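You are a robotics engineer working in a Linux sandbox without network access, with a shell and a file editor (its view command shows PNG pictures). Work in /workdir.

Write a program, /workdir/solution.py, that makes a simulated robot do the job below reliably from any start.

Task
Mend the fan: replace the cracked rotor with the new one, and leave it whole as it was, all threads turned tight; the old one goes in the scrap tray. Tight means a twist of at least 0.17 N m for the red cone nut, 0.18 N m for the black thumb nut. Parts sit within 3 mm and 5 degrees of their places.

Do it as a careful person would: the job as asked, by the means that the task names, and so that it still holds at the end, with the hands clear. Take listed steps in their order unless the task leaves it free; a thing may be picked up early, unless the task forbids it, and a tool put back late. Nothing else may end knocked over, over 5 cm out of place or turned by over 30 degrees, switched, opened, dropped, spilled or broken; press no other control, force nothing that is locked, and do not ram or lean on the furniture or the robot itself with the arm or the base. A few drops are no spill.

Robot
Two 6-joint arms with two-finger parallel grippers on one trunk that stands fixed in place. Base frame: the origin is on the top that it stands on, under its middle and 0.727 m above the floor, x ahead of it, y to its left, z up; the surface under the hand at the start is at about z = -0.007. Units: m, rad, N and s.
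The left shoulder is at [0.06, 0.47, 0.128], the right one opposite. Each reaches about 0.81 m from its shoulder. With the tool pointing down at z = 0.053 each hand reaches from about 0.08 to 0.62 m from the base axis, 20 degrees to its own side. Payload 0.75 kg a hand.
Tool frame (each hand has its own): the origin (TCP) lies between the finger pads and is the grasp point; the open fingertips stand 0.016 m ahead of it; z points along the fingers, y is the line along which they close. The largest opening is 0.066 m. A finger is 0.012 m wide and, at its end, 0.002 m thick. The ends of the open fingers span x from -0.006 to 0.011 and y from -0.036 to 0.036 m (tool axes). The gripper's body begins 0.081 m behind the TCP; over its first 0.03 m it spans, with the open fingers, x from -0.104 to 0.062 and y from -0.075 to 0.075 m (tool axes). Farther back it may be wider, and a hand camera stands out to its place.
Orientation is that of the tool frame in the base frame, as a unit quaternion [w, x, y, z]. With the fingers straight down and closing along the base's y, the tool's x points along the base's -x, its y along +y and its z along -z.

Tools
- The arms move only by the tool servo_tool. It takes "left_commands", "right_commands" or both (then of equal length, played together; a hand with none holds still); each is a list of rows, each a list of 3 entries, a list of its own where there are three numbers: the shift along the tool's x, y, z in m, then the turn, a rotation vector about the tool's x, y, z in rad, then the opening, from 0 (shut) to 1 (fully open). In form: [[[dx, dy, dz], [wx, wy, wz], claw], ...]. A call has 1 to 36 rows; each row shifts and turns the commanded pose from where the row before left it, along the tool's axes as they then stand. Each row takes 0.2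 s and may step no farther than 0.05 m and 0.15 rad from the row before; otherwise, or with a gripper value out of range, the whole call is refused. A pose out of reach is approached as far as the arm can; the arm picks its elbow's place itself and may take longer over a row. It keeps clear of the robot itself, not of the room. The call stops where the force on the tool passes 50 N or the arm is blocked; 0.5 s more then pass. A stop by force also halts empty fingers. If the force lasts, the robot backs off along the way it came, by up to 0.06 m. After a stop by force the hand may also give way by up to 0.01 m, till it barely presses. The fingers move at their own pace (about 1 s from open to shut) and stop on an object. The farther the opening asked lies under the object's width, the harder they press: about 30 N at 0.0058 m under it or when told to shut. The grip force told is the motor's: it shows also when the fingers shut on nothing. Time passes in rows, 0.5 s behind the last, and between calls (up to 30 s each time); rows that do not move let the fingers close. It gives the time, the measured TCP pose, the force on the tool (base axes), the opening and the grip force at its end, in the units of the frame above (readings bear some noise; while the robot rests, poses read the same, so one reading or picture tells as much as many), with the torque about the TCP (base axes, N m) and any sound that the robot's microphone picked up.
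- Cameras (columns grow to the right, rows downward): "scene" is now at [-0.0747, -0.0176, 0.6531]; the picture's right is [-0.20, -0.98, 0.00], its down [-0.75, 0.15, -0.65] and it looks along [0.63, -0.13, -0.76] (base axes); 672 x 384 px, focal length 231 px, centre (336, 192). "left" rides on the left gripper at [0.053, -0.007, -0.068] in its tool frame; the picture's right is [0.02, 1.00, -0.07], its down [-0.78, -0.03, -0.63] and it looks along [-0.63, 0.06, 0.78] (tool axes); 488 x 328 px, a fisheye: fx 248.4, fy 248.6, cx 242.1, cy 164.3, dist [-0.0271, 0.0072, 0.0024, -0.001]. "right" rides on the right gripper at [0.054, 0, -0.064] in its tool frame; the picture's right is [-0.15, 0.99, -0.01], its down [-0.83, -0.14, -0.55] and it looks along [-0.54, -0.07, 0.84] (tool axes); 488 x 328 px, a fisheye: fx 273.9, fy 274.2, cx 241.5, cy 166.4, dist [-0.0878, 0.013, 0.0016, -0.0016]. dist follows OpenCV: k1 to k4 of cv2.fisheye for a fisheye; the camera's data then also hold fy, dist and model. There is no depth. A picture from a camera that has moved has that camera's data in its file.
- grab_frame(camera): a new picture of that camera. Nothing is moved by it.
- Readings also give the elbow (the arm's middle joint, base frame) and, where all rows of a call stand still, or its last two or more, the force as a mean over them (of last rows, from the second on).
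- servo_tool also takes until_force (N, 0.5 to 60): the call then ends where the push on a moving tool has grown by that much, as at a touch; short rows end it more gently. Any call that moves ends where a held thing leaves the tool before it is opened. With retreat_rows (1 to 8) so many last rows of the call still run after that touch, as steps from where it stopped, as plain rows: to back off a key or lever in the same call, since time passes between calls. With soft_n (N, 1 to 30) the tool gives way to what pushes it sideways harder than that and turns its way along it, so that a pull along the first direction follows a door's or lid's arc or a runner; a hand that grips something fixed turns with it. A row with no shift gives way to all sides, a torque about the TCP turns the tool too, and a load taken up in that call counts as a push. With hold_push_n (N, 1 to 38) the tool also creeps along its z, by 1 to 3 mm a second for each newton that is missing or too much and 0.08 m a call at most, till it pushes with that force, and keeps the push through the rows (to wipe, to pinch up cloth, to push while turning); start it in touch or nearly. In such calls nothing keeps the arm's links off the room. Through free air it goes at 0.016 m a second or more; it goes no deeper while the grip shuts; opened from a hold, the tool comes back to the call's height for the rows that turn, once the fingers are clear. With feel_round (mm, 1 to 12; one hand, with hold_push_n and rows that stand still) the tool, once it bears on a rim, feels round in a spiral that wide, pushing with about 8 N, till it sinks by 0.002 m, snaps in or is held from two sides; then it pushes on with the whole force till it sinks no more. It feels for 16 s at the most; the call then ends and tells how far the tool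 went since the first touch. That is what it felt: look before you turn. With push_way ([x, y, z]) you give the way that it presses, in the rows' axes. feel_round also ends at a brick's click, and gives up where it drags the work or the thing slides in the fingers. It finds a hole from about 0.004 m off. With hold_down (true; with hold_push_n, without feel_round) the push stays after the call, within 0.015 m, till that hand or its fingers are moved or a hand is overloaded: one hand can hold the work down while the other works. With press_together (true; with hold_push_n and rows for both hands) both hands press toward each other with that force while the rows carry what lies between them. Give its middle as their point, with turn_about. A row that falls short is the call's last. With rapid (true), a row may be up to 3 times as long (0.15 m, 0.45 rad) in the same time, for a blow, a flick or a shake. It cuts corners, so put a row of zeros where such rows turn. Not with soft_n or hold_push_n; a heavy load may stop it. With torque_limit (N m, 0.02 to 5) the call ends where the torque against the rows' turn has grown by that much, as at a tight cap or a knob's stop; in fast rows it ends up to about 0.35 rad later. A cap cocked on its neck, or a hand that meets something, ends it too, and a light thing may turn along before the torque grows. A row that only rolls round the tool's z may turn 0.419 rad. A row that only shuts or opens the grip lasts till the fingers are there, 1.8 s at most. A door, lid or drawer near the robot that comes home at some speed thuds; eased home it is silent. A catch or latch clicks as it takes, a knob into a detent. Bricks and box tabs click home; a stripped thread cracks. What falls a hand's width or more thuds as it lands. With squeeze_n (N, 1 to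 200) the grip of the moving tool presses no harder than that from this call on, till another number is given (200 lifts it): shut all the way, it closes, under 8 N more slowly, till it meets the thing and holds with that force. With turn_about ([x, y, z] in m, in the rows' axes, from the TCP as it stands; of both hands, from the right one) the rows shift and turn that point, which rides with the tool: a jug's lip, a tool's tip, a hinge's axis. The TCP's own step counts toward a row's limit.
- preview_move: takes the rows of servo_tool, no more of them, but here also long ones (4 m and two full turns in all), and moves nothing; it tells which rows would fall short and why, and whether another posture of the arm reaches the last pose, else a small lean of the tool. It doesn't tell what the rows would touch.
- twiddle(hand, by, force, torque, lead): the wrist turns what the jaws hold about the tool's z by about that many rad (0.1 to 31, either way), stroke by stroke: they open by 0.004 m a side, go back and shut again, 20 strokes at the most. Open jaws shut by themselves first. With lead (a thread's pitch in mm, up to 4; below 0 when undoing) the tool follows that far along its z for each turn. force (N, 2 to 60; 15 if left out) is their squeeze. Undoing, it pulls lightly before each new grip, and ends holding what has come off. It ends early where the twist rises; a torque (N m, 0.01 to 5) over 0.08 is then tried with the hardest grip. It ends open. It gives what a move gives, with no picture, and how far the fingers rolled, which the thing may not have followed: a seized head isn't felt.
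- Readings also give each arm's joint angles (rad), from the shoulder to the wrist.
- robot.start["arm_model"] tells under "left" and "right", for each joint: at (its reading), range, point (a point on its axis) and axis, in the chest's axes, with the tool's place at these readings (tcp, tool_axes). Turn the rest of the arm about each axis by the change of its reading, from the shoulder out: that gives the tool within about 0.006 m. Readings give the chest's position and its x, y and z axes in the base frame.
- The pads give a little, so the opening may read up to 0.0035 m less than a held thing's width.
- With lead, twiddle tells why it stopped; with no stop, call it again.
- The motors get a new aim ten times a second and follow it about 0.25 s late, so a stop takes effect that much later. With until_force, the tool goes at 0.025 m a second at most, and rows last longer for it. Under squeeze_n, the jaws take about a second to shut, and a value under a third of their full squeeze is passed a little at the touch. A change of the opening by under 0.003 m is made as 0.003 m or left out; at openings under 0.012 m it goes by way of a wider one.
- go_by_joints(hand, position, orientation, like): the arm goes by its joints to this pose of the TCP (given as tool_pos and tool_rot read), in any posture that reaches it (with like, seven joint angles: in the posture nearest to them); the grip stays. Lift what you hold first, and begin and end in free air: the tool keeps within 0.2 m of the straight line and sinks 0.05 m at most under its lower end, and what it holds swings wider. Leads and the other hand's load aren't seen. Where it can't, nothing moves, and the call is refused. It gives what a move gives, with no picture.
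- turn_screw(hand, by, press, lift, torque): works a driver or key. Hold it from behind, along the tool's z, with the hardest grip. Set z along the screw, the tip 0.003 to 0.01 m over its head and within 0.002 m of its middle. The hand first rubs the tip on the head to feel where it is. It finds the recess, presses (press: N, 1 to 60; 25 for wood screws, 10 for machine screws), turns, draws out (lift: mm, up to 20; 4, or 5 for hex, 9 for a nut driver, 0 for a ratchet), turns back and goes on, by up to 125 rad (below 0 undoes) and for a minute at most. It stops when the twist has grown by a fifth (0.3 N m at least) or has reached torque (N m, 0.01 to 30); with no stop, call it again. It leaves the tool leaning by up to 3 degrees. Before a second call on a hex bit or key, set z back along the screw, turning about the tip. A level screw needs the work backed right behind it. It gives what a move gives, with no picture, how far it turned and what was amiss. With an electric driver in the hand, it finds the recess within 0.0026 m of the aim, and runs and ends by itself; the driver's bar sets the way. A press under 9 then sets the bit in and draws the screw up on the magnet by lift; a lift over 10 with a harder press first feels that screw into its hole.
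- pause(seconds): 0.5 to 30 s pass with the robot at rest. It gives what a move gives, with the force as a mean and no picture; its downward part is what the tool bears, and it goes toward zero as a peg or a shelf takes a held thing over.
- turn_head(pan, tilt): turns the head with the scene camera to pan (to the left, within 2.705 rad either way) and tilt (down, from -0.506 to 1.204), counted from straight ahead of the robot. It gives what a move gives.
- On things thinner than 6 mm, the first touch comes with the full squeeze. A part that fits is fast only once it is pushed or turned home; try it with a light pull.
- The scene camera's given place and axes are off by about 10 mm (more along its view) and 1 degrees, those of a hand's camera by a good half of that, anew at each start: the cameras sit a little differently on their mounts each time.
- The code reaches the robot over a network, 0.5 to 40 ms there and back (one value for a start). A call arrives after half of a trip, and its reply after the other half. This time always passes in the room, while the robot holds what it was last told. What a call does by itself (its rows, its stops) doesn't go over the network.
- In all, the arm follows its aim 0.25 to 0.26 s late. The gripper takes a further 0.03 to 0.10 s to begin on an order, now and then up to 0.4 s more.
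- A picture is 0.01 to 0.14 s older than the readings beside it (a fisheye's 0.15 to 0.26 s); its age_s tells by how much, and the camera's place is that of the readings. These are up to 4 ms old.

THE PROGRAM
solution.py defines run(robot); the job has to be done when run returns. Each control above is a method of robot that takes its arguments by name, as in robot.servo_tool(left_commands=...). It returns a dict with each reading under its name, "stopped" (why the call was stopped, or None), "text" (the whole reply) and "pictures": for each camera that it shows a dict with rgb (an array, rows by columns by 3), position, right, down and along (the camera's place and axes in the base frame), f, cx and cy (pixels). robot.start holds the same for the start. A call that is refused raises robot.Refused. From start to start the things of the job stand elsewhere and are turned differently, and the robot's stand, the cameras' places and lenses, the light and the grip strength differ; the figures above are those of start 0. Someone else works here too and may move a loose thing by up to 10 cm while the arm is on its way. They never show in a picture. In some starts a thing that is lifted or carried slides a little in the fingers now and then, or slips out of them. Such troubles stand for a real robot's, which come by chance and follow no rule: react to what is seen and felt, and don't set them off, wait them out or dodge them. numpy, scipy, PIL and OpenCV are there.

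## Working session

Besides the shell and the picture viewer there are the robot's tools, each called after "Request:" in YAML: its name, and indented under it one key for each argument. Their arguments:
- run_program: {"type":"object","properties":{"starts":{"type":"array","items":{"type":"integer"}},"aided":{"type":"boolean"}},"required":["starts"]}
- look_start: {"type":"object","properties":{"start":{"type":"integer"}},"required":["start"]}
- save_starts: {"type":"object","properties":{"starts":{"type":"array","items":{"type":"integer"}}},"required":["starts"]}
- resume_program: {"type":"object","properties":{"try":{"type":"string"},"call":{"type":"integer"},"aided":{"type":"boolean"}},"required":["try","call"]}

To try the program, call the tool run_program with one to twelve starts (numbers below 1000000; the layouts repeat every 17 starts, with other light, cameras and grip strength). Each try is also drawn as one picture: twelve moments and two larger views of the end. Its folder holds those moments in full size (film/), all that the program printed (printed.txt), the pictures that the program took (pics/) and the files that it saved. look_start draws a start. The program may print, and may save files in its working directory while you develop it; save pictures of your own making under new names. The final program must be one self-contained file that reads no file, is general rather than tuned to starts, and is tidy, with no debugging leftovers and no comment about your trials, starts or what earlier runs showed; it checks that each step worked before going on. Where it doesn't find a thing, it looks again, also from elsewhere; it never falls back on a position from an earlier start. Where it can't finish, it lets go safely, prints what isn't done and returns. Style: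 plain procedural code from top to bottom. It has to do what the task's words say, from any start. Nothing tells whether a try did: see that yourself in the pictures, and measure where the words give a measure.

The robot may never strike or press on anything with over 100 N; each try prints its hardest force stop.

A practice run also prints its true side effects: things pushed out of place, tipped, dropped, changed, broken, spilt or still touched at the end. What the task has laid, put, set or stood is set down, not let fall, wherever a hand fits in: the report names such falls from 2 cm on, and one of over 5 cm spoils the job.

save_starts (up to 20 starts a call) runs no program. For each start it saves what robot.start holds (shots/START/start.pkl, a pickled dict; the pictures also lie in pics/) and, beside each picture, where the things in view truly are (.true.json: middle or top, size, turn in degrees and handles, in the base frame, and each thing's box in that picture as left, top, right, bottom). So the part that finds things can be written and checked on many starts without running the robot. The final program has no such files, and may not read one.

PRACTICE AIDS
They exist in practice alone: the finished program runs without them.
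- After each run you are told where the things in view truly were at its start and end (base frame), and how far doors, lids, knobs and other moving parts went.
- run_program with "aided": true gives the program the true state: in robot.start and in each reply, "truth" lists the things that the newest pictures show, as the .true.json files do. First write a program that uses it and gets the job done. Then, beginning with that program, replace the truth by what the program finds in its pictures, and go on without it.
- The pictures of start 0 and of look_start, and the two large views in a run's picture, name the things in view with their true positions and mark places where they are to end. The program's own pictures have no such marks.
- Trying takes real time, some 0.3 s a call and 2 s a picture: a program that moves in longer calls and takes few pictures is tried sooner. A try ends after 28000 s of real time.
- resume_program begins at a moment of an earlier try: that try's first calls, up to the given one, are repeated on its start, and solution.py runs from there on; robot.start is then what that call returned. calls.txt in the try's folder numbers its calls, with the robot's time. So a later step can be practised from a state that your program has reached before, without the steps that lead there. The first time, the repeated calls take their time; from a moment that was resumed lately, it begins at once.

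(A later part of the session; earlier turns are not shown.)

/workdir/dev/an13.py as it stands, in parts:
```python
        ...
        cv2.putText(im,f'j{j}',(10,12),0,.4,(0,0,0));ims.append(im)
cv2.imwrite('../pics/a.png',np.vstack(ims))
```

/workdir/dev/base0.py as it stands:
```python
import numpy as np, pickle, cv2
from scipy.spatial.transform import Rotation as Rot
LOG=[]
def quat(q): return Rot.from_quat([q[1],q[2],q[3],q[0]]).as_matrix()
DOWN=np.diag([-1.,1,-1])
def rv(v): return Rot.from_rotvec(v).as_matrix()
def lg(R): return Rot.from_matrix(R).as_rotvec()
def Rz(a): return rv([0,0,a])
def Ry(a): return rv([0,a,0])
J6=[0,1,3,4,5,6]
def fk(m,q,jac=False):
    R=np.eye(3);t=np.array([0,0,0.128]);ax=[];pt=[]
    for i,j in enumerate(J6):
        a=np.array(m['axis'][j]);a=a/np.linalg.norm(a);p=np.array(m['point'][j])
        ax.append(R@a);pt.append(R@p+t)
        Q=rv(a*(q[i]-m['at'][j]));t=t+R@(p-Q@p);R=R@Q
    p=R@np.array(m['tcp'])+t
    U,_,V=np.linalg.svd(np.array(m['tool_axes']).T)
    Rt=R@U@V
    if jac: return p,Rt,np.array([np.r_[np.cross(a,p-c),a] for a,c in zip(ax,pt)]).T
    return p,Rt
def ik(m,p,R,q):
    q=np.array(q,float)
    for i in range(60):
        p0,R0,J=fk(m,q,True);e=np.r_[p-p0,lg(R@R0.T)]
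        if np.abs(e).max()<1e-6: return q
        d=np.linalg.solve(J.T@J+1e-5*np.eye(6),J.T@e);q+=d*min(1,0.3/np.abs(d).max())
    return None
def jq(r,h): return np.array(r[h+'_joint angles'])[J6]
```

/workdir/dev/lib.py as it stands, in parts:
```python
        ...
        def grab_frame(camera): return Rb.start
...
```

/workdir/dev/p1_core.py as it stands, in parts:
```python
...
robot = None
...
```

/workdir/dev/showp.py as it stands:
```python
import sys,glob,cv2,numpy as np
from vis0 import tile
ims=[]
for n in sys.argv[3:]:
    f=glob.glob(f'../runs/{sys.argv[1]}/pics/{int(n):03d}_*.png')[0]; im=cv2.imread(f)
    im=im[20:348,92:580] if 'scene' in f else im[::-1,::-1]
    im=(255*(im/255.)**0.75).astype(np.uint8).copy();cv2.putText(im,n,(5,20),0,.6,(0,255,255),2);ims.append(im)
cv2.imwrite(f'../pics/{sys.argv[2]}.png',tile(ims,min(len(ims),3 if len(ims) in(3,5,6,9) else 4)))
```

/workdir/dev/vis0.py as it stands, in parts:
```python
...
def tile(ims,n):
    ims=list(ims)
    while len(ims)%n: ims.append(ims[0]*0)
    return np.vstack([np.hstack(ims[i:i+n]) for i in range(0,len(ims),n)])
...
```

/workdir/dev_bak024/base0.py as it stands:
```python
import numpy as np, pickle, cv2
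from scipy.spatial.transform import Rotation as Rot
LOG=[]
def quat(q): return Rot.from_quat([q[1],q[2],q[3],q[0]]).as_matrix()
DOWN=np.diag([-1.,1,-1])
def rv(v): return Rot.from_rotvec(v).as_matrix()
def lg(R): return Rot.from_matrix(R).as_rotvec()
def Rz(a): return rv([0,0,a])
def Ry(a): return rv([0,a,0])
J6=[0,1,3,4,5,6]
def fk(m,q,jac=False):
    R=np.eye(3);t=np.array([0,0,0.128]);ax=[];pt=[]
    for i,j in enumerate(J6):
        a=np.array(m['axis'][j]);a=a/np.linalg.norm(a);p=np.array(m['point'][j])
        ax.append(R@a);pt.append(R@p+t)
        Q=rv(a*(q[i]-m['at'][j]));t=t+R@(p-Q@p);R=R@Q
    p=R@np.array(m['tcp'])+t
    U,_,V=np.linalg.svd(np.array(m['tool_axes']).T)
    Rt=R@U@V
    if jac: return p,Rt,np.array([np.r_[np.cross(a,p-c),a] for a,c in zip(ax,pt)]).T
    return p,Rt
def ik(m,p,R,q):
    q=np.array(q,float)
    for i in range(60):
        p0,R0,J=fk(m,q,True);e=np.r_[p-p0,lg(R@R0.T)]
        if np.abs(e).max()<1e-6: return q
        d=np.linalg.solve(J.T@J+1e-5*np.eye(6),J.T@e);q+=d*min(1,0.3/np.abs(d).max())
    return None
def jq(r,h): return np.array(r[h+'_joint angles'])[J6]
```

View /workdir/pics/a.png

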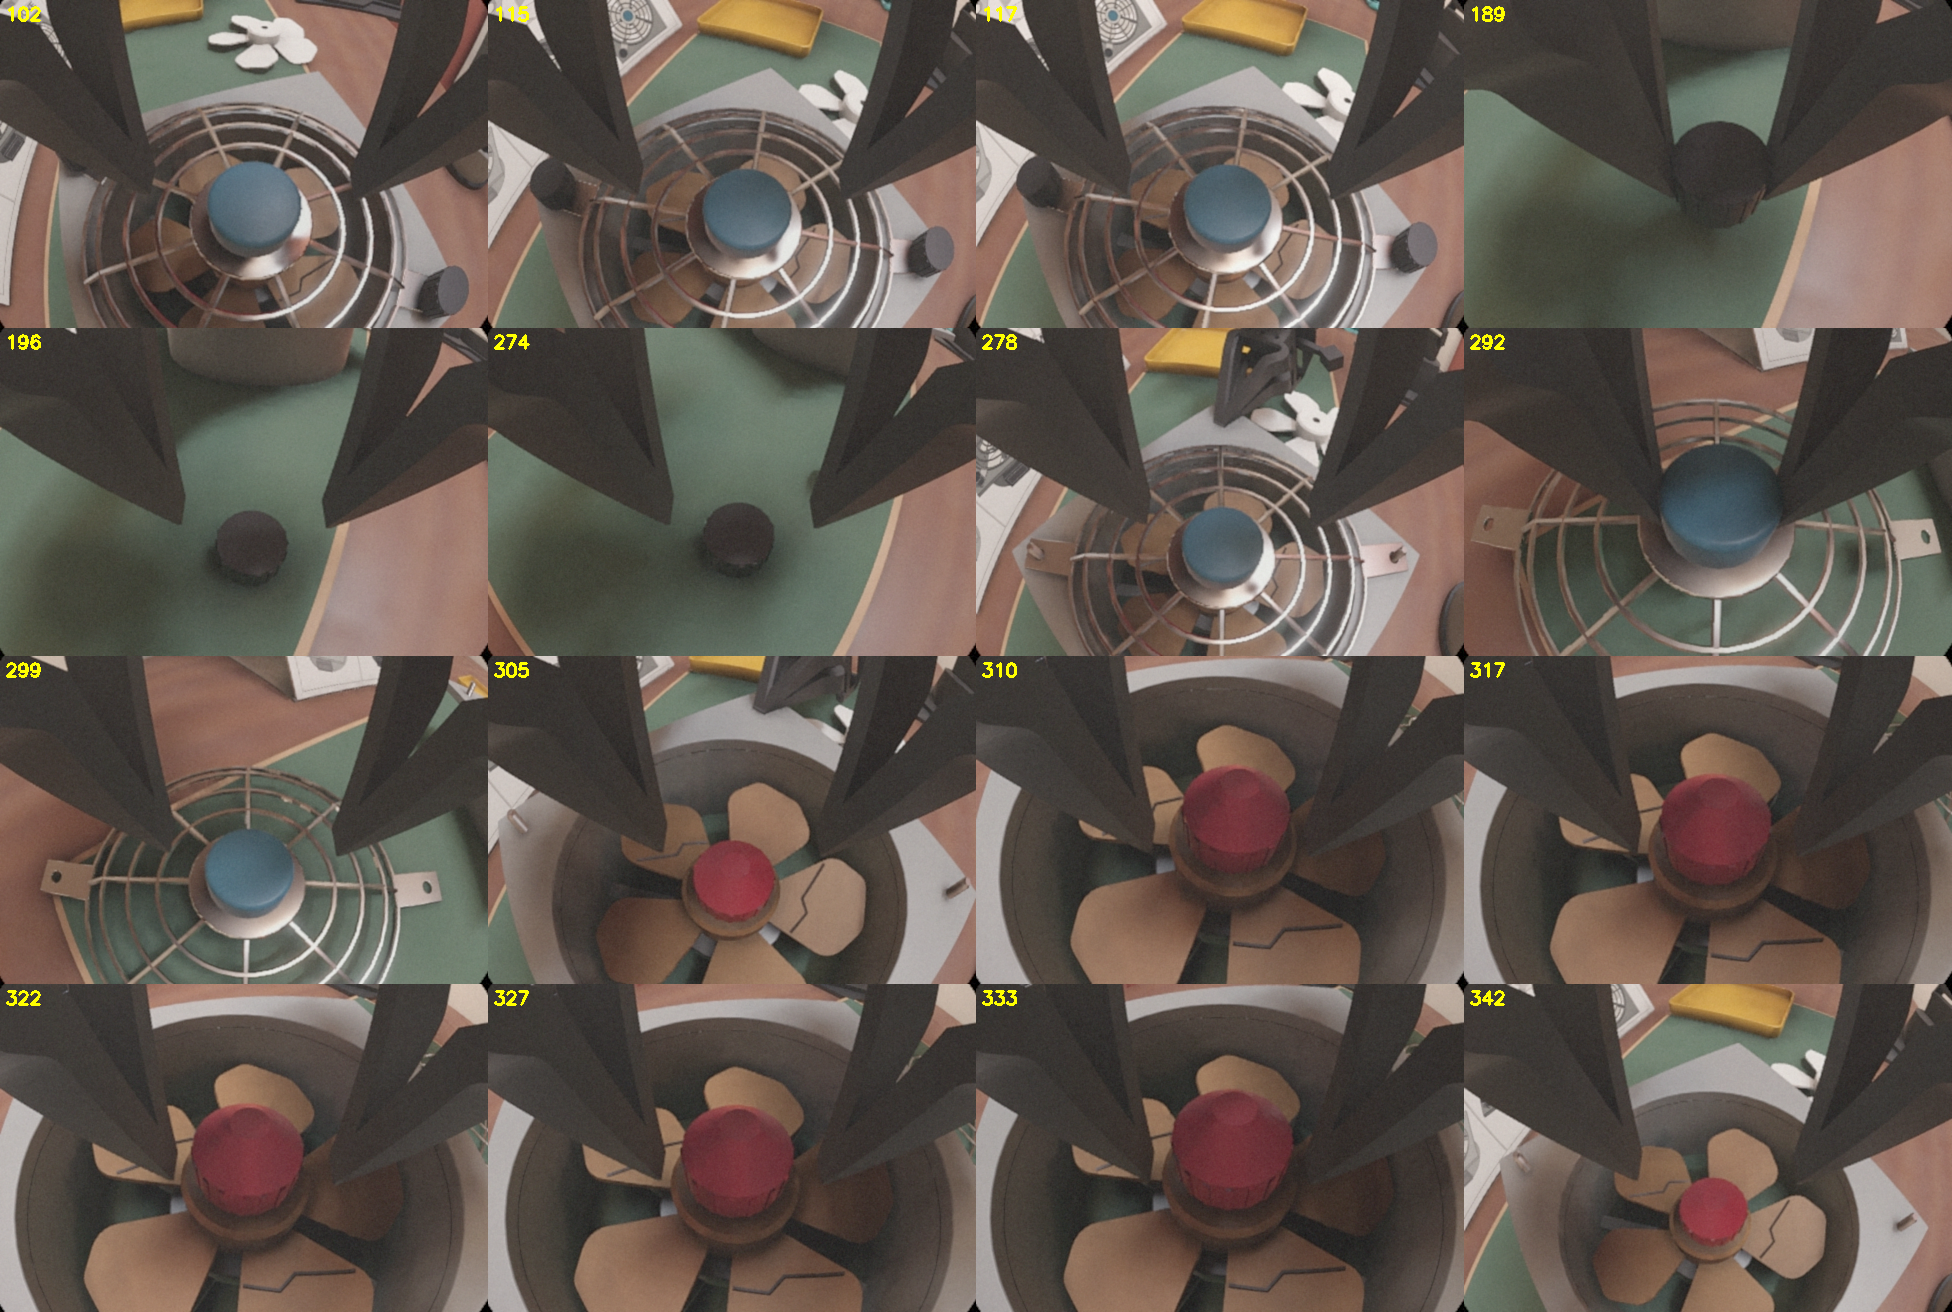

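View /workdir/pics/b.png

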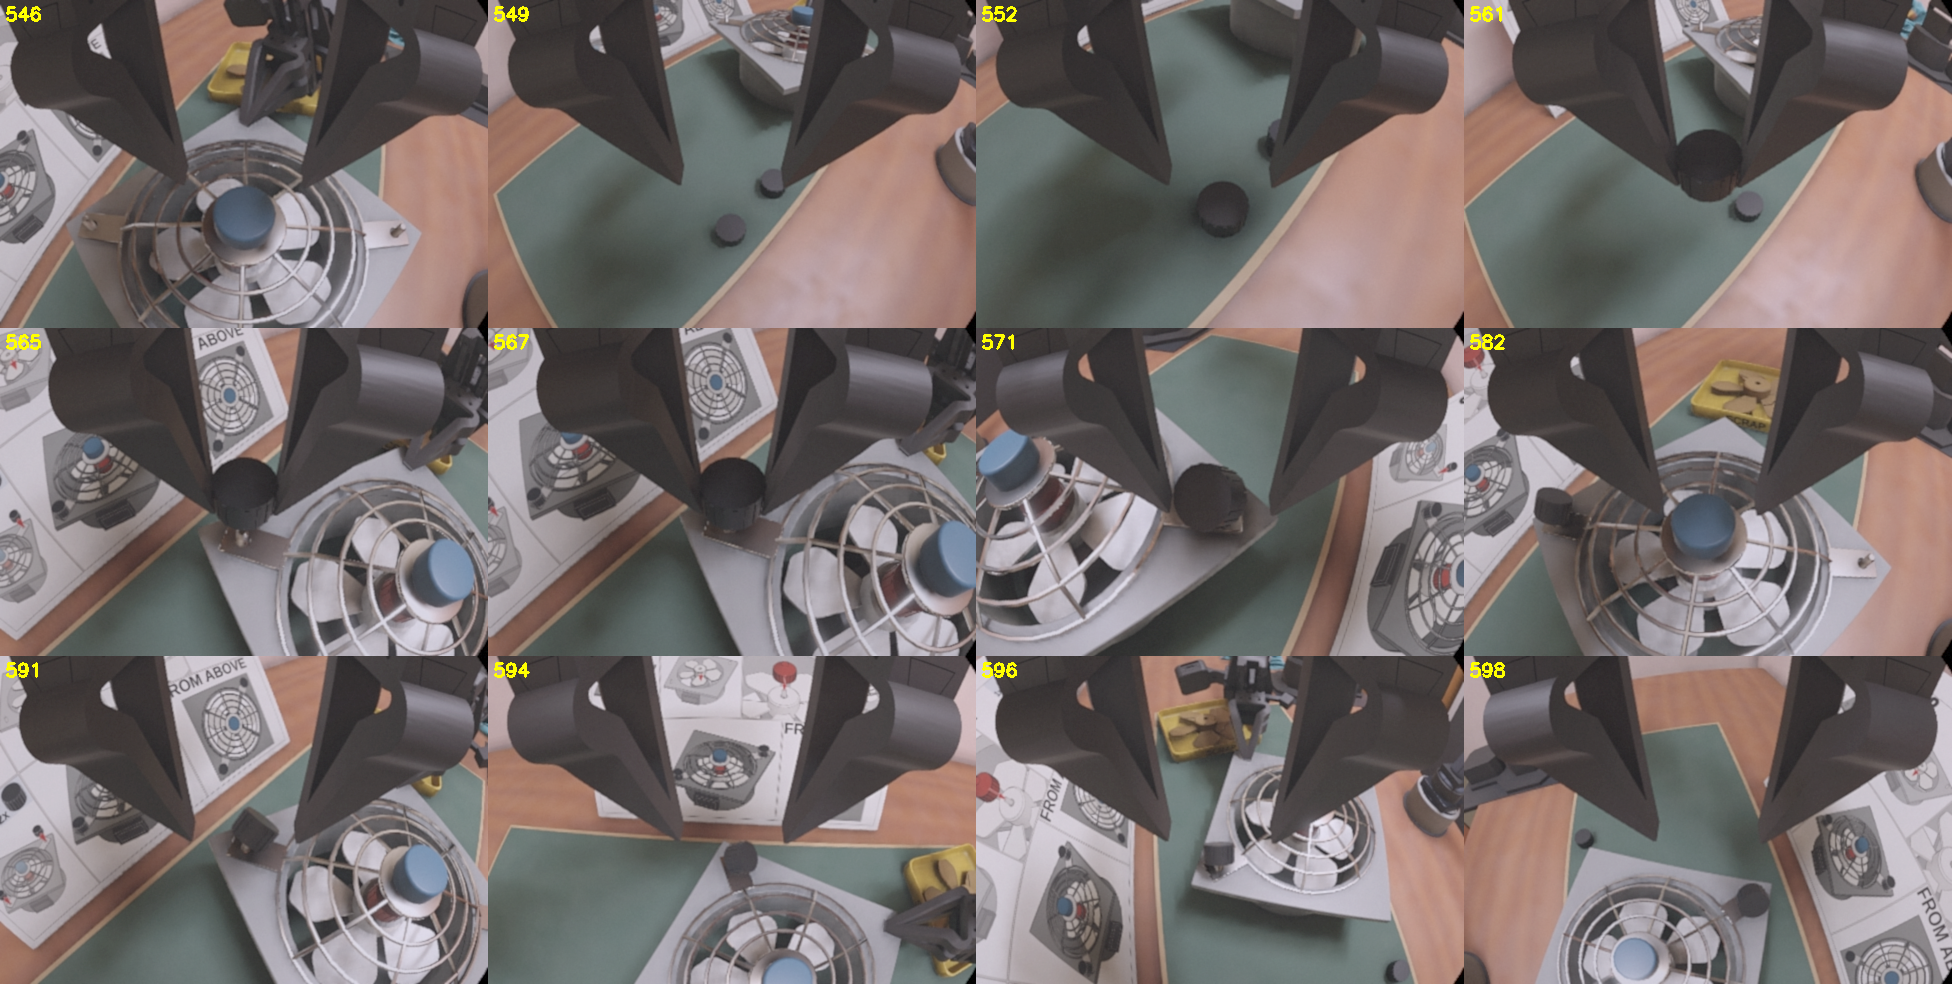

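```bash
cd /workdir/dev; python3 - <<'E'
import cv2,glob,numpy as np
from vis0 import tile
fs=sorted(glob.glob('../runs/033_start63/film/*.png'))
ims=[]
for f in fs[3:]:
    im=cv2.imread(f); h,w=im.shape[:2]
    im=cv2.resize(im[int(h*.15):int(h*.65),int(w*.2):int(w*.72)],(640,360),interpolation=cv2.INTER_CUBIC)
    cv2.putText(im,f.split('/')[-1],(5,20),0,.6,(0,255,255),2); ims.append(im)
print(h,w)
cv2.imwrite('../pics/a.png',tile(ims,3))
E
python3 showp.py 033_start63 b 333 342 353 358 368 378 383 410 437
```

```text
400 640
```

View /workdir/pics/a.png

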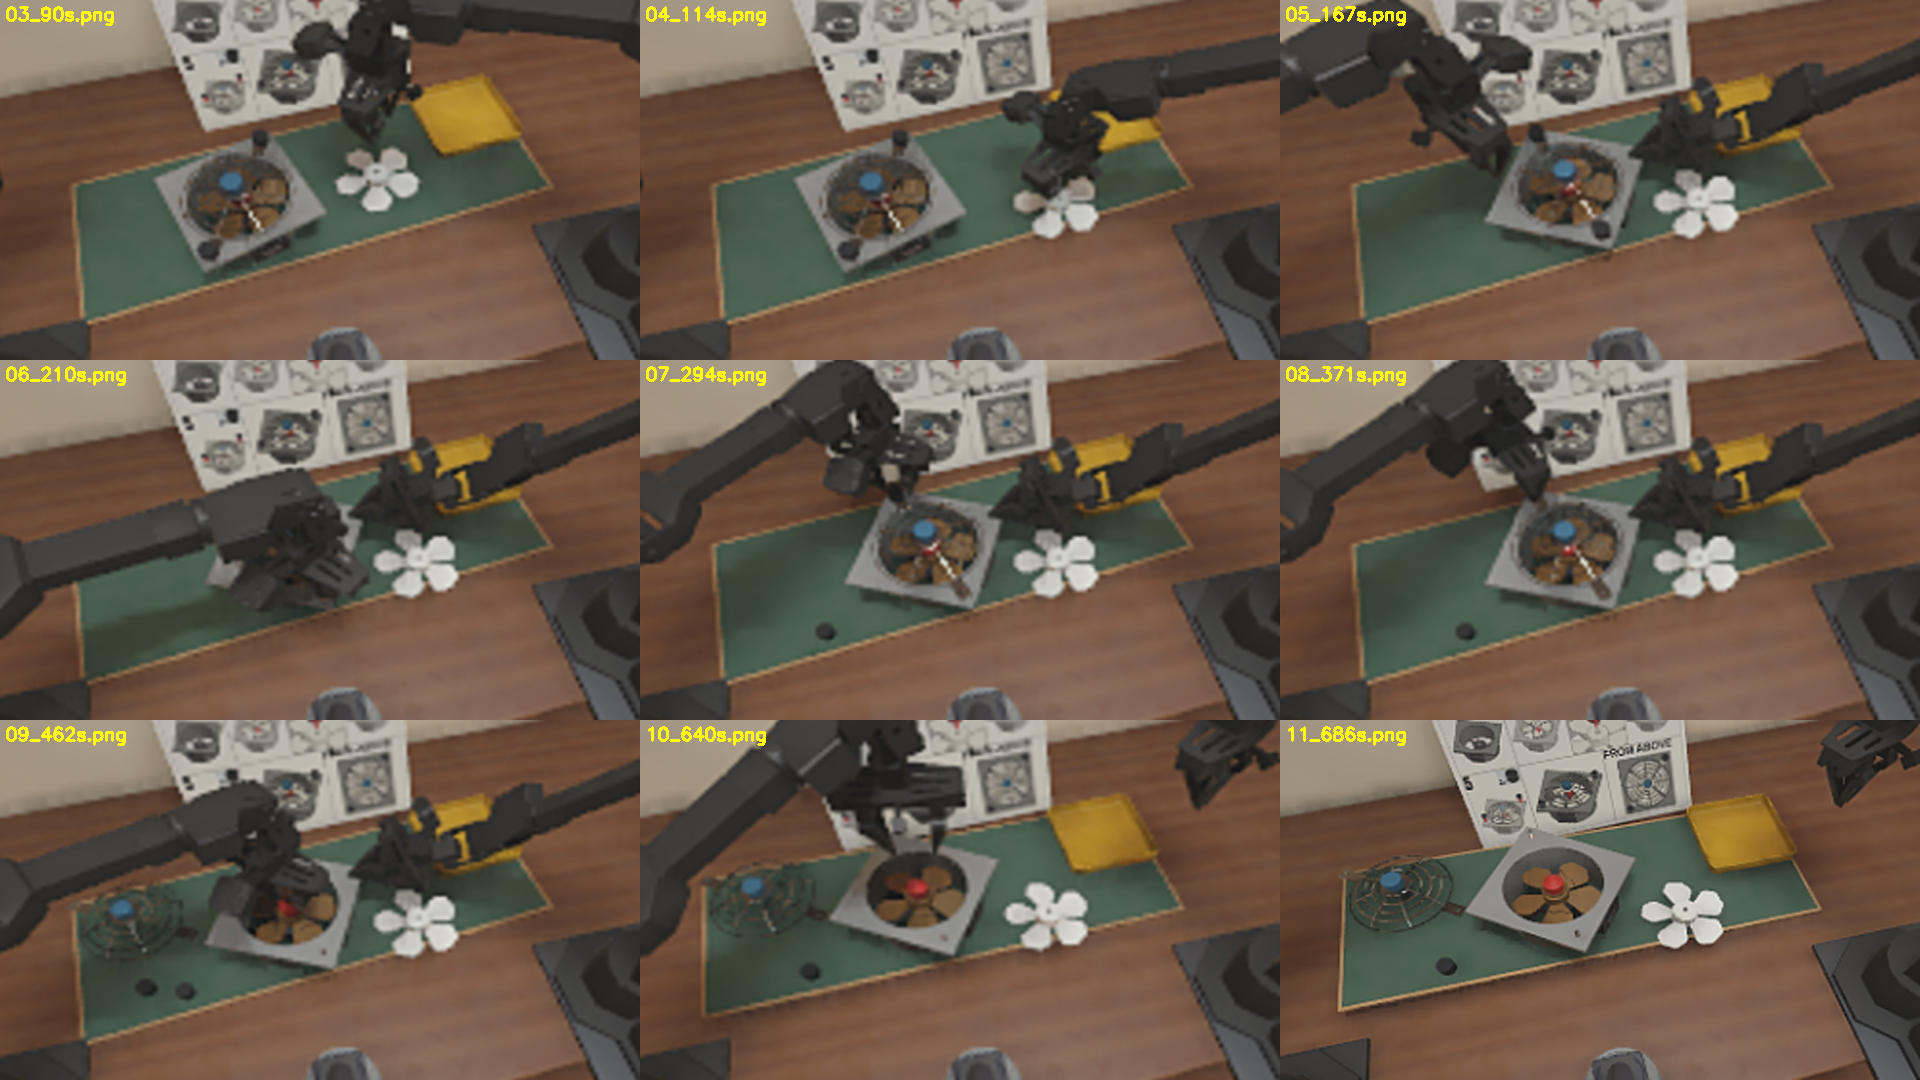

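View /workdir/pics/b.png

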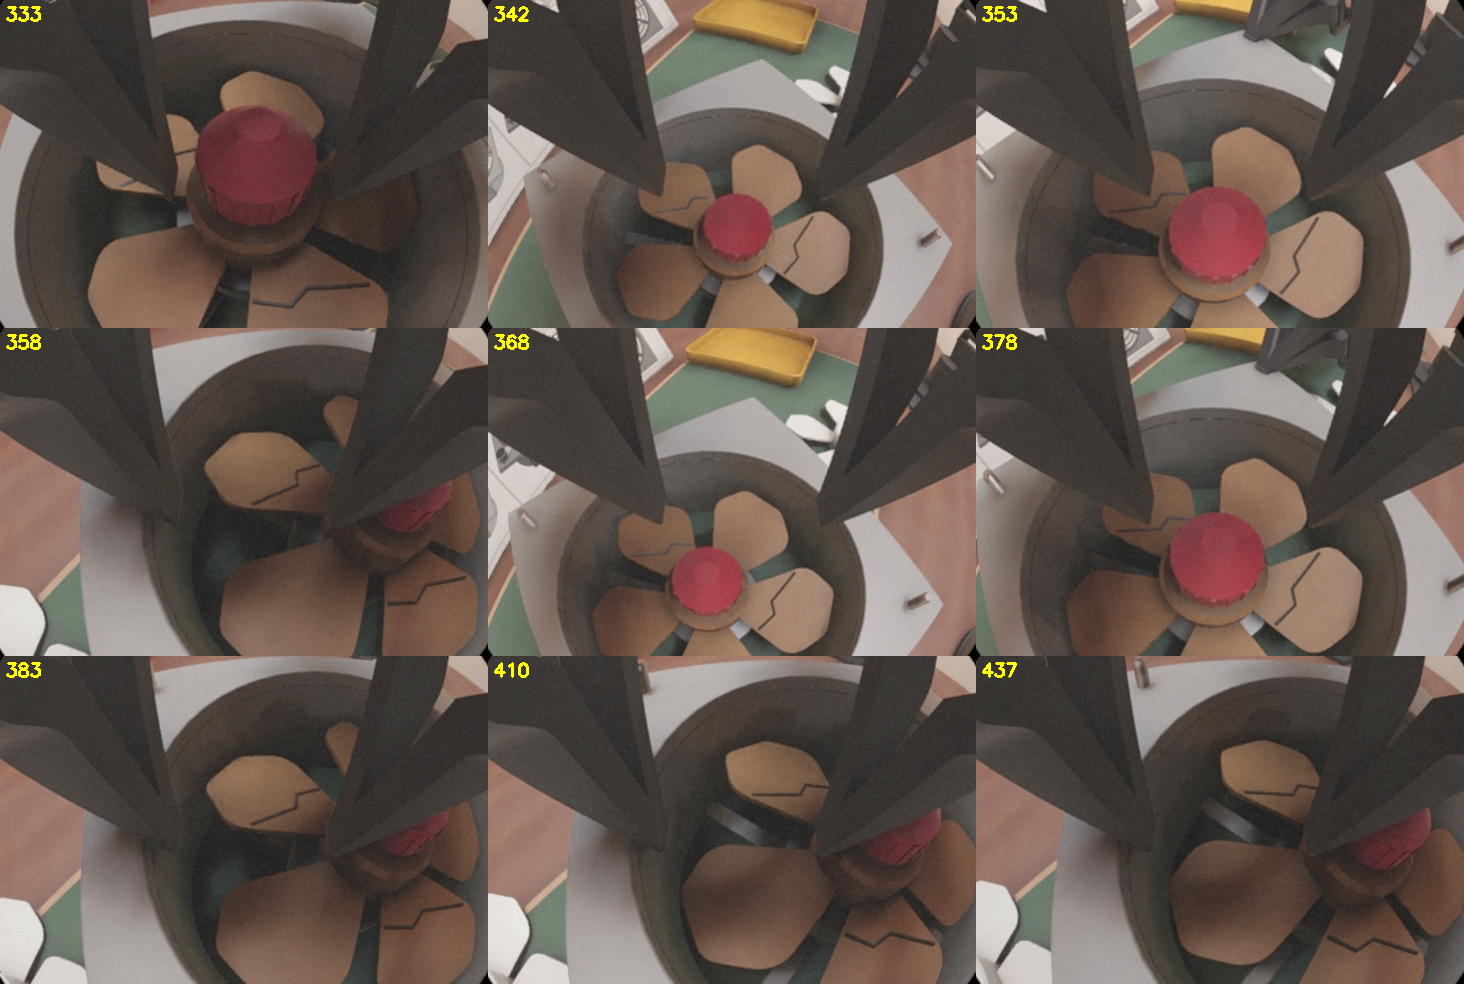

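```bash
cd /workdir/dev; python3 - <<'E'
import glob,os
for r,lo,hi in (('033_start58',505,560),('033_start63',280,300)):
    calls=[l.split() for l in open(f'../runs/{r}/calls.txt')]
    pics=[os.path.basename(f)[:3] for f in sorted(glob.glob(f'../runs/{r}/pics/*.png'))][3:]
    it=iter(pics); out=[]
    for c in calls:
        p=next(it) if c[3].startswith('grab') else ''
        if lo<=int(c[0])<=hi: out.append(f"{c[0]}:{c[1]}:{c[3][:2]}{p}")
    print(r,' '.join(out))
E
cat > ../solution.py <<'E'
def run(robot):
    r = robot.start
    print({k: v for k, v in r.items() if k.startswith("left_") or k == "time_s"})
    for cam in ("left", "scene"):
        r = robot.grab_frame(camera=cam)
        for t in r["truth"]:
            if "centre" in t: print(cam, t["name"], t["centre"], t.get("yaw"), t.get("tilt"))
E
```

```text
033_start58 505:819.8:se 506:821.7:se 507:824.2:se 508:824.9:go 509:825.0:gr561 510:828.4:se 511:830.3:se 512:830.3:gr565 513:832.6:se 514:832.6:gr567 515:834.3:se 516:836.0:se 517:838.9:se 518:838.9:gr571 519:840.5:se 520:841.2:se 521:842.6:se 522:845.2:go 523:846.1:se 524:846.9:go 525:848.6:se 526:849.9:se 527:850.6:go 528:856.5:se 529:856.5:gr582 530:859.0:se 531:859.9:se 532:862.4:go 533:864.1:se 534:865.8:se 535:868.3:se 536:869.5:se 537:871.6:se 538:871.6:gr591 539:874.3:se 540:874.3:gr594 541:878.5:se 542:878.5:gr596 543:884.4:se 544:884.4:gr598 545:889.1:se 546:890.4:se 547:893.0:go 548:893.7:se 549:894.4:go 550:895.3:se 551:896.0:go 552:898.4:se 553:898.4:gr607 554:900.6:se 555:901.9:se 556:904.4:go 557:906.1:se 558:907.7:se 559:910.2:se 560:910.9:se
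033_start63 280:472.2:se 281:472.2:gr322 282:473.5:se 283:474.8:se 284:478.6:se 285:482.5:se 286:482.5:gr327 287:483.7:se 288:484.7:se 289:488.2:se 290:492.2:se 291:492.2:gr333 292:493.6:se 293:496.3:go 294:497.1:se 295:497.8:go 296:499.8:se 297:500.7:se 298:501.5:go 299:506.9:se 300:506.9:gr342
```

Request:
resume_program:
  try: "033_start58"
  call: 516
  aided: true

```text
start 58: the program ran to its end; ended at 836 s after 2 calls; force stops 0; side effects: vent frame is still touched; vent nut1 is still touched; picture: runs/034_start58/film.png
truly, at the start (base frame, m): exhaust fan frame middle [0.318, 0.085, 0.05], turned -93.0 degrees; new rotor middle [0.174, -0.156, 0.018], turned 12.0 degrees; wire guard middle [0.318, 0.085, 0.098], turned -93.0 degrees; red cone nut middle [0.318, 0.085, 0.076], turned -93.0 degrees; black thumb nut middle [0.246, 0.165, 0.089], turned -93.0 degrees; black thumb nut middle [0.39, 0.005, 0.089], turned -93.0 degrees; cracked rotor middle [0.318, 0.083, 0.052], turned -93.0 degrees; scrap tray top [0.369, -0.26, 0.011], turned 10.0 degrees; fan repair board middle [0.33, 0.05, 0.003], turned -91.0 degrees; scrap tray middle [0.369, -0.26, 0.018], turned -170.0 degrees; exhaust fan leaflet middle [0.6, 0.06, 0.131], turned -91.0 degrees
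truly, at the end (base frame, m): exhaust fan frame middle [0.303, 0.025, 0.05], turned -24.0 degrees; new rotor middle [0.306, 0.026, 0.052], turned 21.0 degrees; wire guard middle [0.303, 0.024, 0.098], turned -24.0 degrees; red cone nut middle [0.303, 0.025, 0.076], turned -134.0 degrees; black thumb nut middle [0.218, 0.211, 0.015], turned 34.0 degrees; black thumb nut middle [0.403, 0.064, 0.097], turned 15.0 degrees; cracked rotor middle [0.372, -0.26, 0.023], turned -62.0 degrees; fan repair board middle [0.33, 0.051, 0.003], turned -91.0 degrees; exhaust fan leaflet middle [0.6, 0.06, 0.131], turned -91.0 degrees; scrap tray middle [0.37, -0.258, 0.018], turned -170.0 degrees
{'time_s': 836.0, 'left_tool_pos': [0.4019, 0.0622, 0.1095], 'left_tool_rot': [0.002, 0.455, 0.89, -0.023], 'left_wrist_force': [-5.5, 6.2, -1.6], 'left_ft_torque': [-0.05, -0.07, 0.01], 'left_gripper_width': 0.024, 'left_grip_force': 30.5, 'left_joint angles': [0.859, 0.651, 0.0, 0.993, 0.04, 1.478, -0.091], 'left_elbow': [0.2097, 0.297, 0.3311]}
left exhaust fan frame [0.303, 0.025, 0.05] -24.0 0
left new rotor [0.306, 0.026, 0.052] 21.0 0
left wire guard [0.303, 0.024, 0.098] -24.0 0
left red cone nut [0.303, 0.025, 0.076] -134.0 0
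left black thumb nut [0.218, 0.211, 0.015] 34.0 0
left black thumb nut [0.403, 0.064, 0.097] 15.0 1
left cracked rotor [0.372, -0.26, 0.023] -62.0 0
left fan repair board [0.33, 0.051, 0.003] -91.0 0
left exhaust fan leaflet [0.6, 0.06, 0.131] -91.0 0
left scrap tray [0.37, -0.258, 0.018] -170.0 0
scene exhaust fan frame [0.303, 0.025, 0.05] -24.0 0
scene new rotor [0.306, 0.026, 0.052] 21.0 0
scene wire guard [0.303, 0.024, 0.098] -24.0 0
scene red cone nut [0.303, 0.025, 0.076] -134.0 0
scene black thumb nut [0.218, 0.211, 0.015] 34.0 0
scene black thumb nut [0.403, 0.064, 0.097] 15.0 1
scene cracked rotor [0.372, -0.26, 0.023] -62.0 0
scene fan repair board [0.33, 0.051, 0.003] -91.0 0
scene exhaust fan leaflet [0.6, 0.06, 0.131] -91.0 0
scene scrap tray [0.37, -0.258, 0.018] -170.0 0
```

Request:
resume_program:
  try: "033_start63"
  call: 286
  aided: true

```text
start 63: the program ran to its end; ended at 483 s after 2 calls; force stops 0; side effects: vent frame is still touched; vent cone was turned back after it was tightened; picture: runs/035_start63/film.png
truly, at the start (base frame, m): exhaust fan frame middle [0.297, 0.098, 0.046], turned -72.0 degrees; new rotor middle [0.243, -0.144, 0.014], turned 166.0 degrees; wire guard middle [0.297, 0.098, 0.094], turned -72.0 degrees; red cone nut middle [0.297, 0.098, 0.072], turned -72.0 degrees; black thumb nut middle [0.197, 0.149, 0.086], turned -72.0 degrees; black thumb nut middle [0.396, 0.048, 0.086], turned -72.0 degrees; cracked rotor middle [0.298, 0.096, 0.047], turned -72.0 degrees; scrap tray top [0.429, -0.327, 0.005], turned -84.0 degrees; fan repair board middle [0.338, -0.015, -0.003], turned -84.0 degrees; exhaust fan leaflet middle [0.628, -0.045, 0.124], turned -87.0 degrees;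 scrap tray middle [0.429, -0.327, 0.013], turned 96.0 degrees
truly, at the end (base frame, m): exhaust fan frame middle [0.299, 0.02, 0.046], turned -26.0 degrees; new rotor middle [0.251, -0.183, 0.014], turned 147.0 degrees; wire guard middle [0.381, 0.293, 0.021], turned 15.0 degrees; red cone nut middle [0.299, 0.02, 0.075], turned -146.0 degrees; black thumb nut middle [0.209, 0.209, 0.009], turned 29.0 degrees; black thumb nut middle [0.231, 0.269, 0.009], turned 13.0 degrees; cracked rotor middle [0.303, 0.019, 0.047], turned -15.0 degrees; scrap tray top [0.429, -0.327, 0.005], turned -84.0 degrees; fan repair board middle [0.339, -0.015, -0.003], turned -84.0 degrees; scrap tray middle [0.429, -0.327, 0.013], turned 96.0 degrees; exhaust fan leaflet middle [0.628, -0.045, 0.124], turned -87.0 degrees
{'time_s': 482.5, 'left_tool_pos': [0.2949, 0.0091, 0.0831], 'left_tool_rot': [0.008, 0.931, -0.365, 0.02], 'left_wrist_force': [1.4, -1.6, 0.2], 'left_ft_torque': [0.04, -0.02, 0.03], 'left_gripper_width': 0.0482, 'left_grip_force': 0.1, 'left_joint angles': [1.105, 0.588, 0.0, 1.19, -0.016, 1.323, -2.78], 'left_elbow': [0.1569, 0.2768, 0.3452]}
left exhaust fan frame [0.299, 0.02, 0.046] -26.0 0
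left new rotor [0.251, -0.183, 0.014] 147.0 0
left wire guard [0.381, 0.293, 0.021] 15.0 0
left red cone nut [0.299, 0.02, 0.075] -146.0 0
left black thumb nut [0.209, 0.209, 0.009] 29.0 0
left black thumb nut [0.231, 0.269, 0.009] 13.0 0
left cracked rotor [0.303, 0.019, 0.047] -15.0 0
left fan repair board [0.339, -0.015, -0.003] -84.0 0
left scrap tray [0.429, -0.327, 0.013] 96.0 0
left exhaust fan leaflet [0.628, -0.045, 0.124] -87.0 0
scene exhaust fan frame [0.299, 0.02, 0.046] -26.0 0
scene new rotor [0.251, -0.183, 0.014] 147.0 0
scene wire guard [0.381, 0.293, 0.021] 15.0 0
scene red cone nut [0.299, 0.02, 0.075] -146.0 0
scene black thumb nut [0.209, 0.209, 0.009] 29.0 0
scene black thumb nut [0.231, 0.269, 0.009] 13.0 0
scene cracked rotor [0.303, 0.019, 0.047] -15.0 0
scene fan repair board [0.339, -0.015, -0.003] -84.0 0
scene scrap tray [0.429, -0.327, 0.013] 96.0 0
scene exhaust fan leaflet [0.628, -0.045, 0.124] -87.0 0
```

```bash
cd /workdir/dev; cat > ../solution.py <<'E'
def run(robot):
    r = robot.start
    print({k: v for k, v in r.items() if "force" in k or "width" in k or k == "time_s"})
    print([l for l in r["text"].split("\n") if not l.startswith(("time_s", "left_", "right_", "chest", "head"))])
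    for cam in ("left", "scene"):
        r = robot.grab_frame(camera=cam)
    for t in r["truth"]:
        if "centre" in t and ("nut" in t["name"] or "board" in t["name"]): print(cam, t["name"], t["centre"], t.get("yaw"), t.get("tilt"))
E
cat t_c.py; cat mate.py; cat ok.py
```

```text
import pickle,glob,numpy as np,collections,sys
N=collections.Counter()
for d in sorted(sum([glob.glob(f'../runs/{a}_*') for a in sys.argv[1:]],[])):
    try: L=pickle.load(open(d+'/log.pkl','rb'))
    except: continue
    def nut(r):
        p=np.array(r['left_tool_pos']);T=[t for t in r.get('truth') or [] if 'nut' in t['name'] and 'centre' in t];T.sort(key=lambda t:np.linalg.norm(t['centre']-p))
        return T[0] if T and np.linalg.norm(T[0]['centre']-p)<0.035 else None
    prev=None;pc=1;ws=collections.defaultdict(list)
    for i,(n,k,r) in enumerate(L):
        if n=='grab_frame': continue
        c=k.get('left_commands')
        if c:
            if pc==0 and c[0][2]>0 and nut(prev) and nut(r) and 0.02<prev['left_gripper_width']<0.033:
                a,b=nut(prev),nut(r);dd=(np.array(b['centre'])-a['centre'])*1e3;dh=(np.array(r['left_tool_pos'])-prev['left_tool_pos'])*1e3
                N[a['name']]+=1;ws[a['name']].append(prev['left_gripper_width'])
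                dy=(b['yaw']-a['yaw']+180)%360-180
                if np.linalg.norm(dd)>3.1 or abs(dy)>8: print(d[8:],i+1,a['name'][:9],len(c),'nut',dd.round(),dy,'tilt',a['tilt'],b['tilt'],'hand',dh.round(),'w',prev['left_gripper_width'],np.median(ws[a['name']]).round(4),'G',prev['left_grip_force'],'F',np.round(prev['left_wrist_force']),'dz',round((prev['left_tool_pos'][2]-a['centre'][2])*1e3))
            pc=c[-1][2]
        prev=r
print(N)
import sys,re,glob,pickle,numpy as np,collections
for d in sorted(sum([glob.glob(f'../runs/{a}*') for a in sys.argv[1:]],[])):
    out=[];cur=None
    for l in open(d+'/dbg.txt'):
        if 'CHECK' in l:
            cur=l.split('CHECK')[1].split()
            if cur[0] in('fitting','tightening'): out.append(' '+cur[2]+':')
        elif ' felt ' in l: out.append('F' if 'sank' in l else 'f')
        elif ' slide ' in l: out.append('.')
        elif 'TROUBLE' in l: out.append('!')
    print(d[8:],''.join(out))
# success check from an aided run's log
import sys,glob,pickle,numpy as np
for d in sorted(sum([glob.glob(f'../runs/{a}*') for a in sys.argv[1:]],[])):
    t=open(d+'/dbg.txt').read().split('\n')
    print(d[8:],[l for l in t if 'CHECK' in l][-1],[l.split('TROUBLE')[1][:70] for l in t if 'TROUBLE' in l])
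```

Request:
resume_program:
  try: "033_start58"
  call: 520
  aided: true

```text
start 58: the program ran to its end; ended at 841 s after 2 calls; force stops 0; side effects: vent frame is still touched; vent nut1 is still touched; picture: runs/036_start58/film.png
truly, at the start (base frame, m): exhaust fan frame middle [0.318, 0.085, 0.05], turned -93.0 degrees; new rotor middle [0.174, -0.156, 0.018], turned 12.0 degrees; wire guard middle [0.318, 0.085, 0.098], turned -93.0 degrees; red cone nut middle [0.318, 0.085, 0.076], turned -93.0 degrees; black thumb nut middle [0.246, 0.165, 0.089], turned -93.0 degrees; black thumb nut middle [0.39, 0.005, 0.089], turned -93.0 degrees; cracked rotor middle [0.318, 0.083, 0.052], turned -93.0 degrees; scrap tray top [0.369, -0.26, 0.011], turned 10.0 degrees; fan repair board middle [0.33, 0.05, 0.003], turned -91.0 degrees; scrap tray middle [0.369, -0.26, 0.018], turned -170.0 degrees; exhaust fan leaflet middle [0.6, 0.06, 0.131], turned -91.0 degrees
truly, at the end (base frame, m): exhaust fan frame middle [0.303, 0.025, 0.05], turned -24.0 degrees; new rotor middle [0.306, 0.026, 0.052], turned 21.0 degrees; wire guard middle [0.303, 0.024, 0.098], turned -24.0 degrees; red cone nut middle [0.303, 0.025, 0.076], turned -134.0 degrees; black thumb nut middle [0.218, 0.211, 0.015], turned 34.0 degrees; black thumb nut middle [0.403, 0.058, 0.098], turned 32.0 degrees; cracked rotor middle [0.372, -0.26, 0.023], turned -62.0 degrees; fan repair board middle [0.33, 0.051, 0.003], turned -91.0 degrees; scrap tray middle [0.37, -0.258, 0.018], turned -170.0 degrees; exhaust fan leaflet middle [0.6, 0.06, 0.131], turned -91.0 degrees
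{'time_s': 841.2, 'left_wrist_force': [-4.4, 2.8, 0.3], 'left_mean force': [-4.51, 2.8, -0.23], 'left_gripper_width': 0.0279, 'left_grip_force': 32.6, 'right_wrist_force': [-1.4, -1.1, 6.8], 'right_mean force': [-1.83, -1.14, 7.43], 'right_gripper_width': 0.0, 'right_grip_force': 25.0}
["left joints allow a turn about the tool's z of: [5.76, -0.175]"]
scene red cone nut [0.303, 0.025, 0.076] -134.0 0
scene black thumb nut [0.218, 0.211, 0.015] 34.0 0
scene black thumb nut [0.403, 0.058, 0.098] 32.0 43
scene fan repair board [0.33, 0.051, 0.003] -91.0 0
```

Request:
resume_program:
  try: "033_start63"
  call: 289
  aided: true

```text
start 63: the program ran to its end; ended at 488 s after 2 calls; force stops 0; side effects: vent frame is still touched; vent cone is still touched; vent cone was turned back after it was tightened; picture: runs/037_start63/film.png
truly, at the start (base frame, m): exhaust fan frame middle [0.297, 0.098, 0.046], turned -72.0 degrees; new rotor middle [0.243, -0.144, 0.014], turned 166.0 degrees; wire guard middle [0.297, 0.098, 0.094], turned -72.0 degrees; red cone nut middle [0.297, 0.098, 0.072], turned -72.0 degrees; black thumb nut middle [0.197, 0.149, 0.086], turned -72.0 degrees; black thumb nut middle [0.396, 0.048, 0.086], turned -72.0 degrees; cracked rotor middle [0.298, 0.096, 0.047], turned -72.0 degrees; scrap tray top [0.429, -0.327, 0.005], turned -84.0 degrees; fan repair board middle [0.338, -0.015, -0.003], turned -84.0 degrees; exhaust fan leaflet middle [0.628, -0.045, 0.124], turned -87.0 degrees; scrap tray middle [0.429, -0.327, 0.013], turned 96.0 degrees
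truly, at the end (base frame, m): exhaust fan frame middle [0.3, 0.019, 0.056], turned -26.0 degrees; new rotor middle [0.252, -0.184, 0.02], turned 147.0 degrees; wire guard middle [0.382, 0.292, 0.038], turned 15.0 degrees; red cone nut middle [0.3, 0.018, 0.086], turned 176.0 degrees; black thumb nut middle [0.21, 0.209, 0.025], turned 29.0 degrees; cracked rotor middle [0.303, 0.018, 0.058], turned -15.0 degrees; scrap tray top [0.429, -0.327, 0.007], turned -84.0 degrees; fan repair board middle [0.339, -0.015, 0.007], turned -84.0 degrees; scrap tray middle [0.429, -0.327, 0.015], turned 96.0 degrees; exhaust fan leaflet middle [0.628, -0.045, 0.124], turned -87.0 degrees
{'time_s': 488.2, 'left_wrist_force': [-0.8, -1.2, -0.8], 'left_gripper_width': 0.0299, 'left_grip_force': 31.1, 'right_wrist_force': [0.8, 0.2, 8.1], 'right_gripper_width': 0.0, 'right_grip_force': 25.2}
["left joints allow a turn about the tool's z of: [5.76, -0.175]"]
scene red cone nut [0.3, 0.018, 0.086] 176.0 1
scene black thumb nut [0.21, 0.209, 0.025] 29.0 1
scene fan repair board [0.339, -0.015, 0.007] -84.0 1
```

```bash
cd /workdir/dev; cat > ../solution.py <<'E'
def show(robot, r, tag):
    g = robot.grab_frame(camera="left")
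    print(tag, r["time_s"], r["left_tool_pos"], r["left_wrist_force"], r["left_gripper_width"], r["left_grip_force"],
          [(t["centre"], t["yaw"], t["tilt"]) for t in g["truth"] if "centre" in t and "thumb" in t["name"] and t["centre"][0] > 0.3])
def run(robot):
    z = [0, 0, 0]
    show(robot, robot.servo_tool(left_commands=[[z, z, 0.637]]), "open")
    for i in range(4):
        show(robot, robot.servo_tool(left_commands=[[z, [0, 0, -0.335], 0.637]] * 2), "roll")
E
python3 t_c.py 024 025 032 | tail -30; cat t_m.py
```

```text
024_start19 537 black thu 15 nut [-1. -3.  0.] 1.0 tilt 0 0 hand [ 4. -1. -0.] w 0.0241 0.0244 G 33.4 F [-2.  5. -1.] dz 11
024_start19 543 black thu 15 nut [-1. -4.  0.] 2.0 tilt 0 0 hand [0. 0. 1.] w 0.0242 0.0244 G 33.0 F [-2.  3. -1.] dz 11
024_start24 545 black thu 15 nut [-2. -8.  0.] 44.0 tilt 0 0 hand [-1. -1.  0.] w 0.0239 0.0241 G 33.3 F [-0.  2. -0.] dz 14
024_start25 192 black thu 16 nut [ 0.  0. -5.] 0.0 tilt 1 0 hand [ 1. -1.  1.] w 0.0255 0.0257 G 33.4 F [ 0.  2. -1.] dz 10
024_start27 265 red cone  16 nut [-1.  0. -3.] 15.0 tilt 0 0 hand [ 1. -2.  1.] w 0.0274 0.0272 G 30.9 F [-3.  6. -1.] dz 11
025_start29 127 black thu 16 nut [ 0. -1. -2.] 20.0 tilt 0 0 hand [-0. -1.  1.] w 0.0249 0.0249 G 33.6 F [ 0.  1. -2.] dz 12
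025_start29 137 black thu 16 nut [-1.  0.  0.] -17.0 tilt 0 0 hand [ 0. -0. -1.] w 0.0252 0.0249 G 32.8 F [ 1. -6.  0.] dz 15
025_start33 288 red cone  1 nut [-3. -6.  0.] -1.0 tilt 0 0 hand [ 1. -1. -0.] w 0.0276 0.0276 G 32.9 F [-0.  0.  6.] dz 8
025_start41 182 black thu 9 nut [ 1.  0. -3.] 3.0 tilt 1 0 hand [-2.  2. -1.] w 0.024 0.024 G 33.1 F [ 3. -4. -0.] dz 18
025_start41 245 red cone  16 nut [-6. -1. -1.] -27.0 tilt 0 0 hand [2. 1. 1.] w 0.0289 0.029 G 32.3 F [-0.  1.  0.] dz 10
025_start41 273 red cone  9 nut [6. 8. 3.] -161.0 tilt 0 12 hand [ 0. -1. -0.] w 0.0292 0.0292 G 32.8 F [-1.  1. -1.] dz 10
032_start42 302 red cone  9 nut [-1.  0. -2.] 18.0 tilt 1 0 hand [ 0. -1.  1.] w 0.0313 0.0312 G 32.2 F [-0.  2. -1.] dz 6
032_start43 235 red cone  16 nut [-3. -1.  0.] -1.0 tilt 0 0 hand [1. 2. 0.] w 0.0272 0.0272 G 31.2 F [ 1. -1. -4.] dz 8
032_start44 420 red cone  9 nut [-1.  1. -5.] 1.0 tilt 1 0 hand [ 1. -1.  0.] w 0.027 0.027 G 31.5 F [-2.  3.  1.] dz 8
032_start47 286 red cone  16 nut [-5.  0. -1.] -5.0 tilt 1 0 hand [ 1.  1. -0.] w 0.0308 0.0304 G 30.4 F [-1.  2. -1.] dz 5
032_start49 637 black thu 15 nut [-1. -4.  0.] 2.0 tilt 0 0 hand [-1.  1.  1.] w 0.0258 0.0256 G 29.7 F [ 1. -4. -1.] dz 15
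032_start51 146 black thu 9 nut [ 0.  1. -3.] 8.0 tilt 0 0 hand [ 0. -1.  0.] w 0.0224 0.0228 G 31.5 F [ 1.  2. -0.] dz 12
Counter({'black thumb nut': 1226, 'red cone nut': 607})
import pickle,glob,numpy as np,sys
for d in sorted(sum([glob.glob(f'../runs/{a}_*') for a in sys.argv[1:]],[])):
    L=pickle.load(open(d+'/log.pkl','rb'));last={}
    for i,(n,k,r) in enumerate(L):
        if n=='grab_frame': continue
        H=[np.array(r[h+'_tool_pos']) for h in('left','right')]
        for t in r.get('truth') or []:
            if 'centre' not in t or t['name'] not in ('new rotor','scrap tray','red cone nut','wire guard','cracked rotor','exhaust fan frame'): continue
            c=np.array(t['centre']);near=min(np.linalg.norm(c-h) for h in H)
            if t['name'] in last:
                c0,n0=last[t['name']]
                if np.linalg.norm(c-c0)>0.015 and min(near,n0)>0.075: print(d[8:],i+1,t['name'],c0,c)
            last[t['name']]=c,near
```

Request:
resume_program:
  try: "033_start58"
  call: 516
  aided: true

```text
start 58: the program ran to its end; ended at 841 s after 10 calls; force stops 0; side effects: vent frame is still touched; vent nut1 is still touched; picture: runs/038_start58/film.png
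truly, at the start (base frame, m): exhaust fan frame middle [0.318, 0.085, 0.05], turned -93.0 degrees; new rotor middle [0.174, -0.156, 0.018], turned 12.0 degrees; wire guard middle [0.318, 0.085, 0.098], turned -93.0 degrees; red cone nut middle [0.318, 0.085, 0.076], turned -93.0 degrees; black thumb nut middle [0.246, 0.165, 0.089], turned -93.0 degrees; black thumb nut middle [0.39, 0.005, 0.089], turned -93.0 degrees; cracked rotor middle [0.318, 0.083, 0.052], turned -93.0 degrees; scrap tray top [0.369, -0.26, 0.011], turned 10.0 degrees; fan repair board middle [0.33, 0.05, 0.003], turned -91.0 degrees; scrap tray middle [0.369, -0.26, 0.018], turned -170.0 degrees; exhaust fan leaflet middle [0.6, 0.06, 0.131], turned -91.0 degrees
truly, at the end (base frame, m): exhaust fan frame middle [0.303, 0.025, 0.05], turned -24.0 degrees; new rotor middle [0.306, 0.026, 0.052], turned 21.0 degrees; wire guard middle [0.303, 0.024, 0.098], turned -24.0 degrees; red cone nut middle [0.303, 0.025, 0.076], turned -134.0 degrees; black thumb nut middle [0.218, 0.211, 0.015], turned 34.0 degrees; black thumb nut middle [0.413, 0.063, 0.1], turned 167.0 degrees; cracked rotor middle [0.372, -0.26, 0.023], turned -62.0 degrees; fan repair board middle [0.33, 0.051, 0.003], turned -91.0 degrees; exhaust fan leaflet middle [0.6, 0.06, 0.131], turned -91.0 degrees; scrap tray middle [0.37, -0.258, 0.018], turned -170.0 degrees
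open 836.9 [0.4027, 0.0618, 0.1095] [-1.8, 1.9, -0.9] 0.042 0.2 [([0.398, 0.059, 0.1], 14.0, 15)]
roll 837.8 [0.4031, 0.0607, 0.1095] [0.4, 0.4, 0.2] 0.042 0.0 [([0.403, 0.054, 0.1], 53.0, 13)]
roll 838.9 [0.4021, 0.0617, 0.1096] [-4.8, 5.4, -1.7] 0.042 0.1 [([0.407, 0.055, 0.1], 90.0, 13)]
roll 839.8 [0.4022, 0.0616, 0.1096] [-3.2, 4.0, -0.8] 0.042 0.0 [([0.411, 0.058, 0.1], 128.0, 13)]
roll 840.7 [0.4025, 0.062, 0.1096] [-5.6, 6.6, -1.5] 0.042 0.0 [([0.413, 0.063, 0.1], 167.0, 13)]
```

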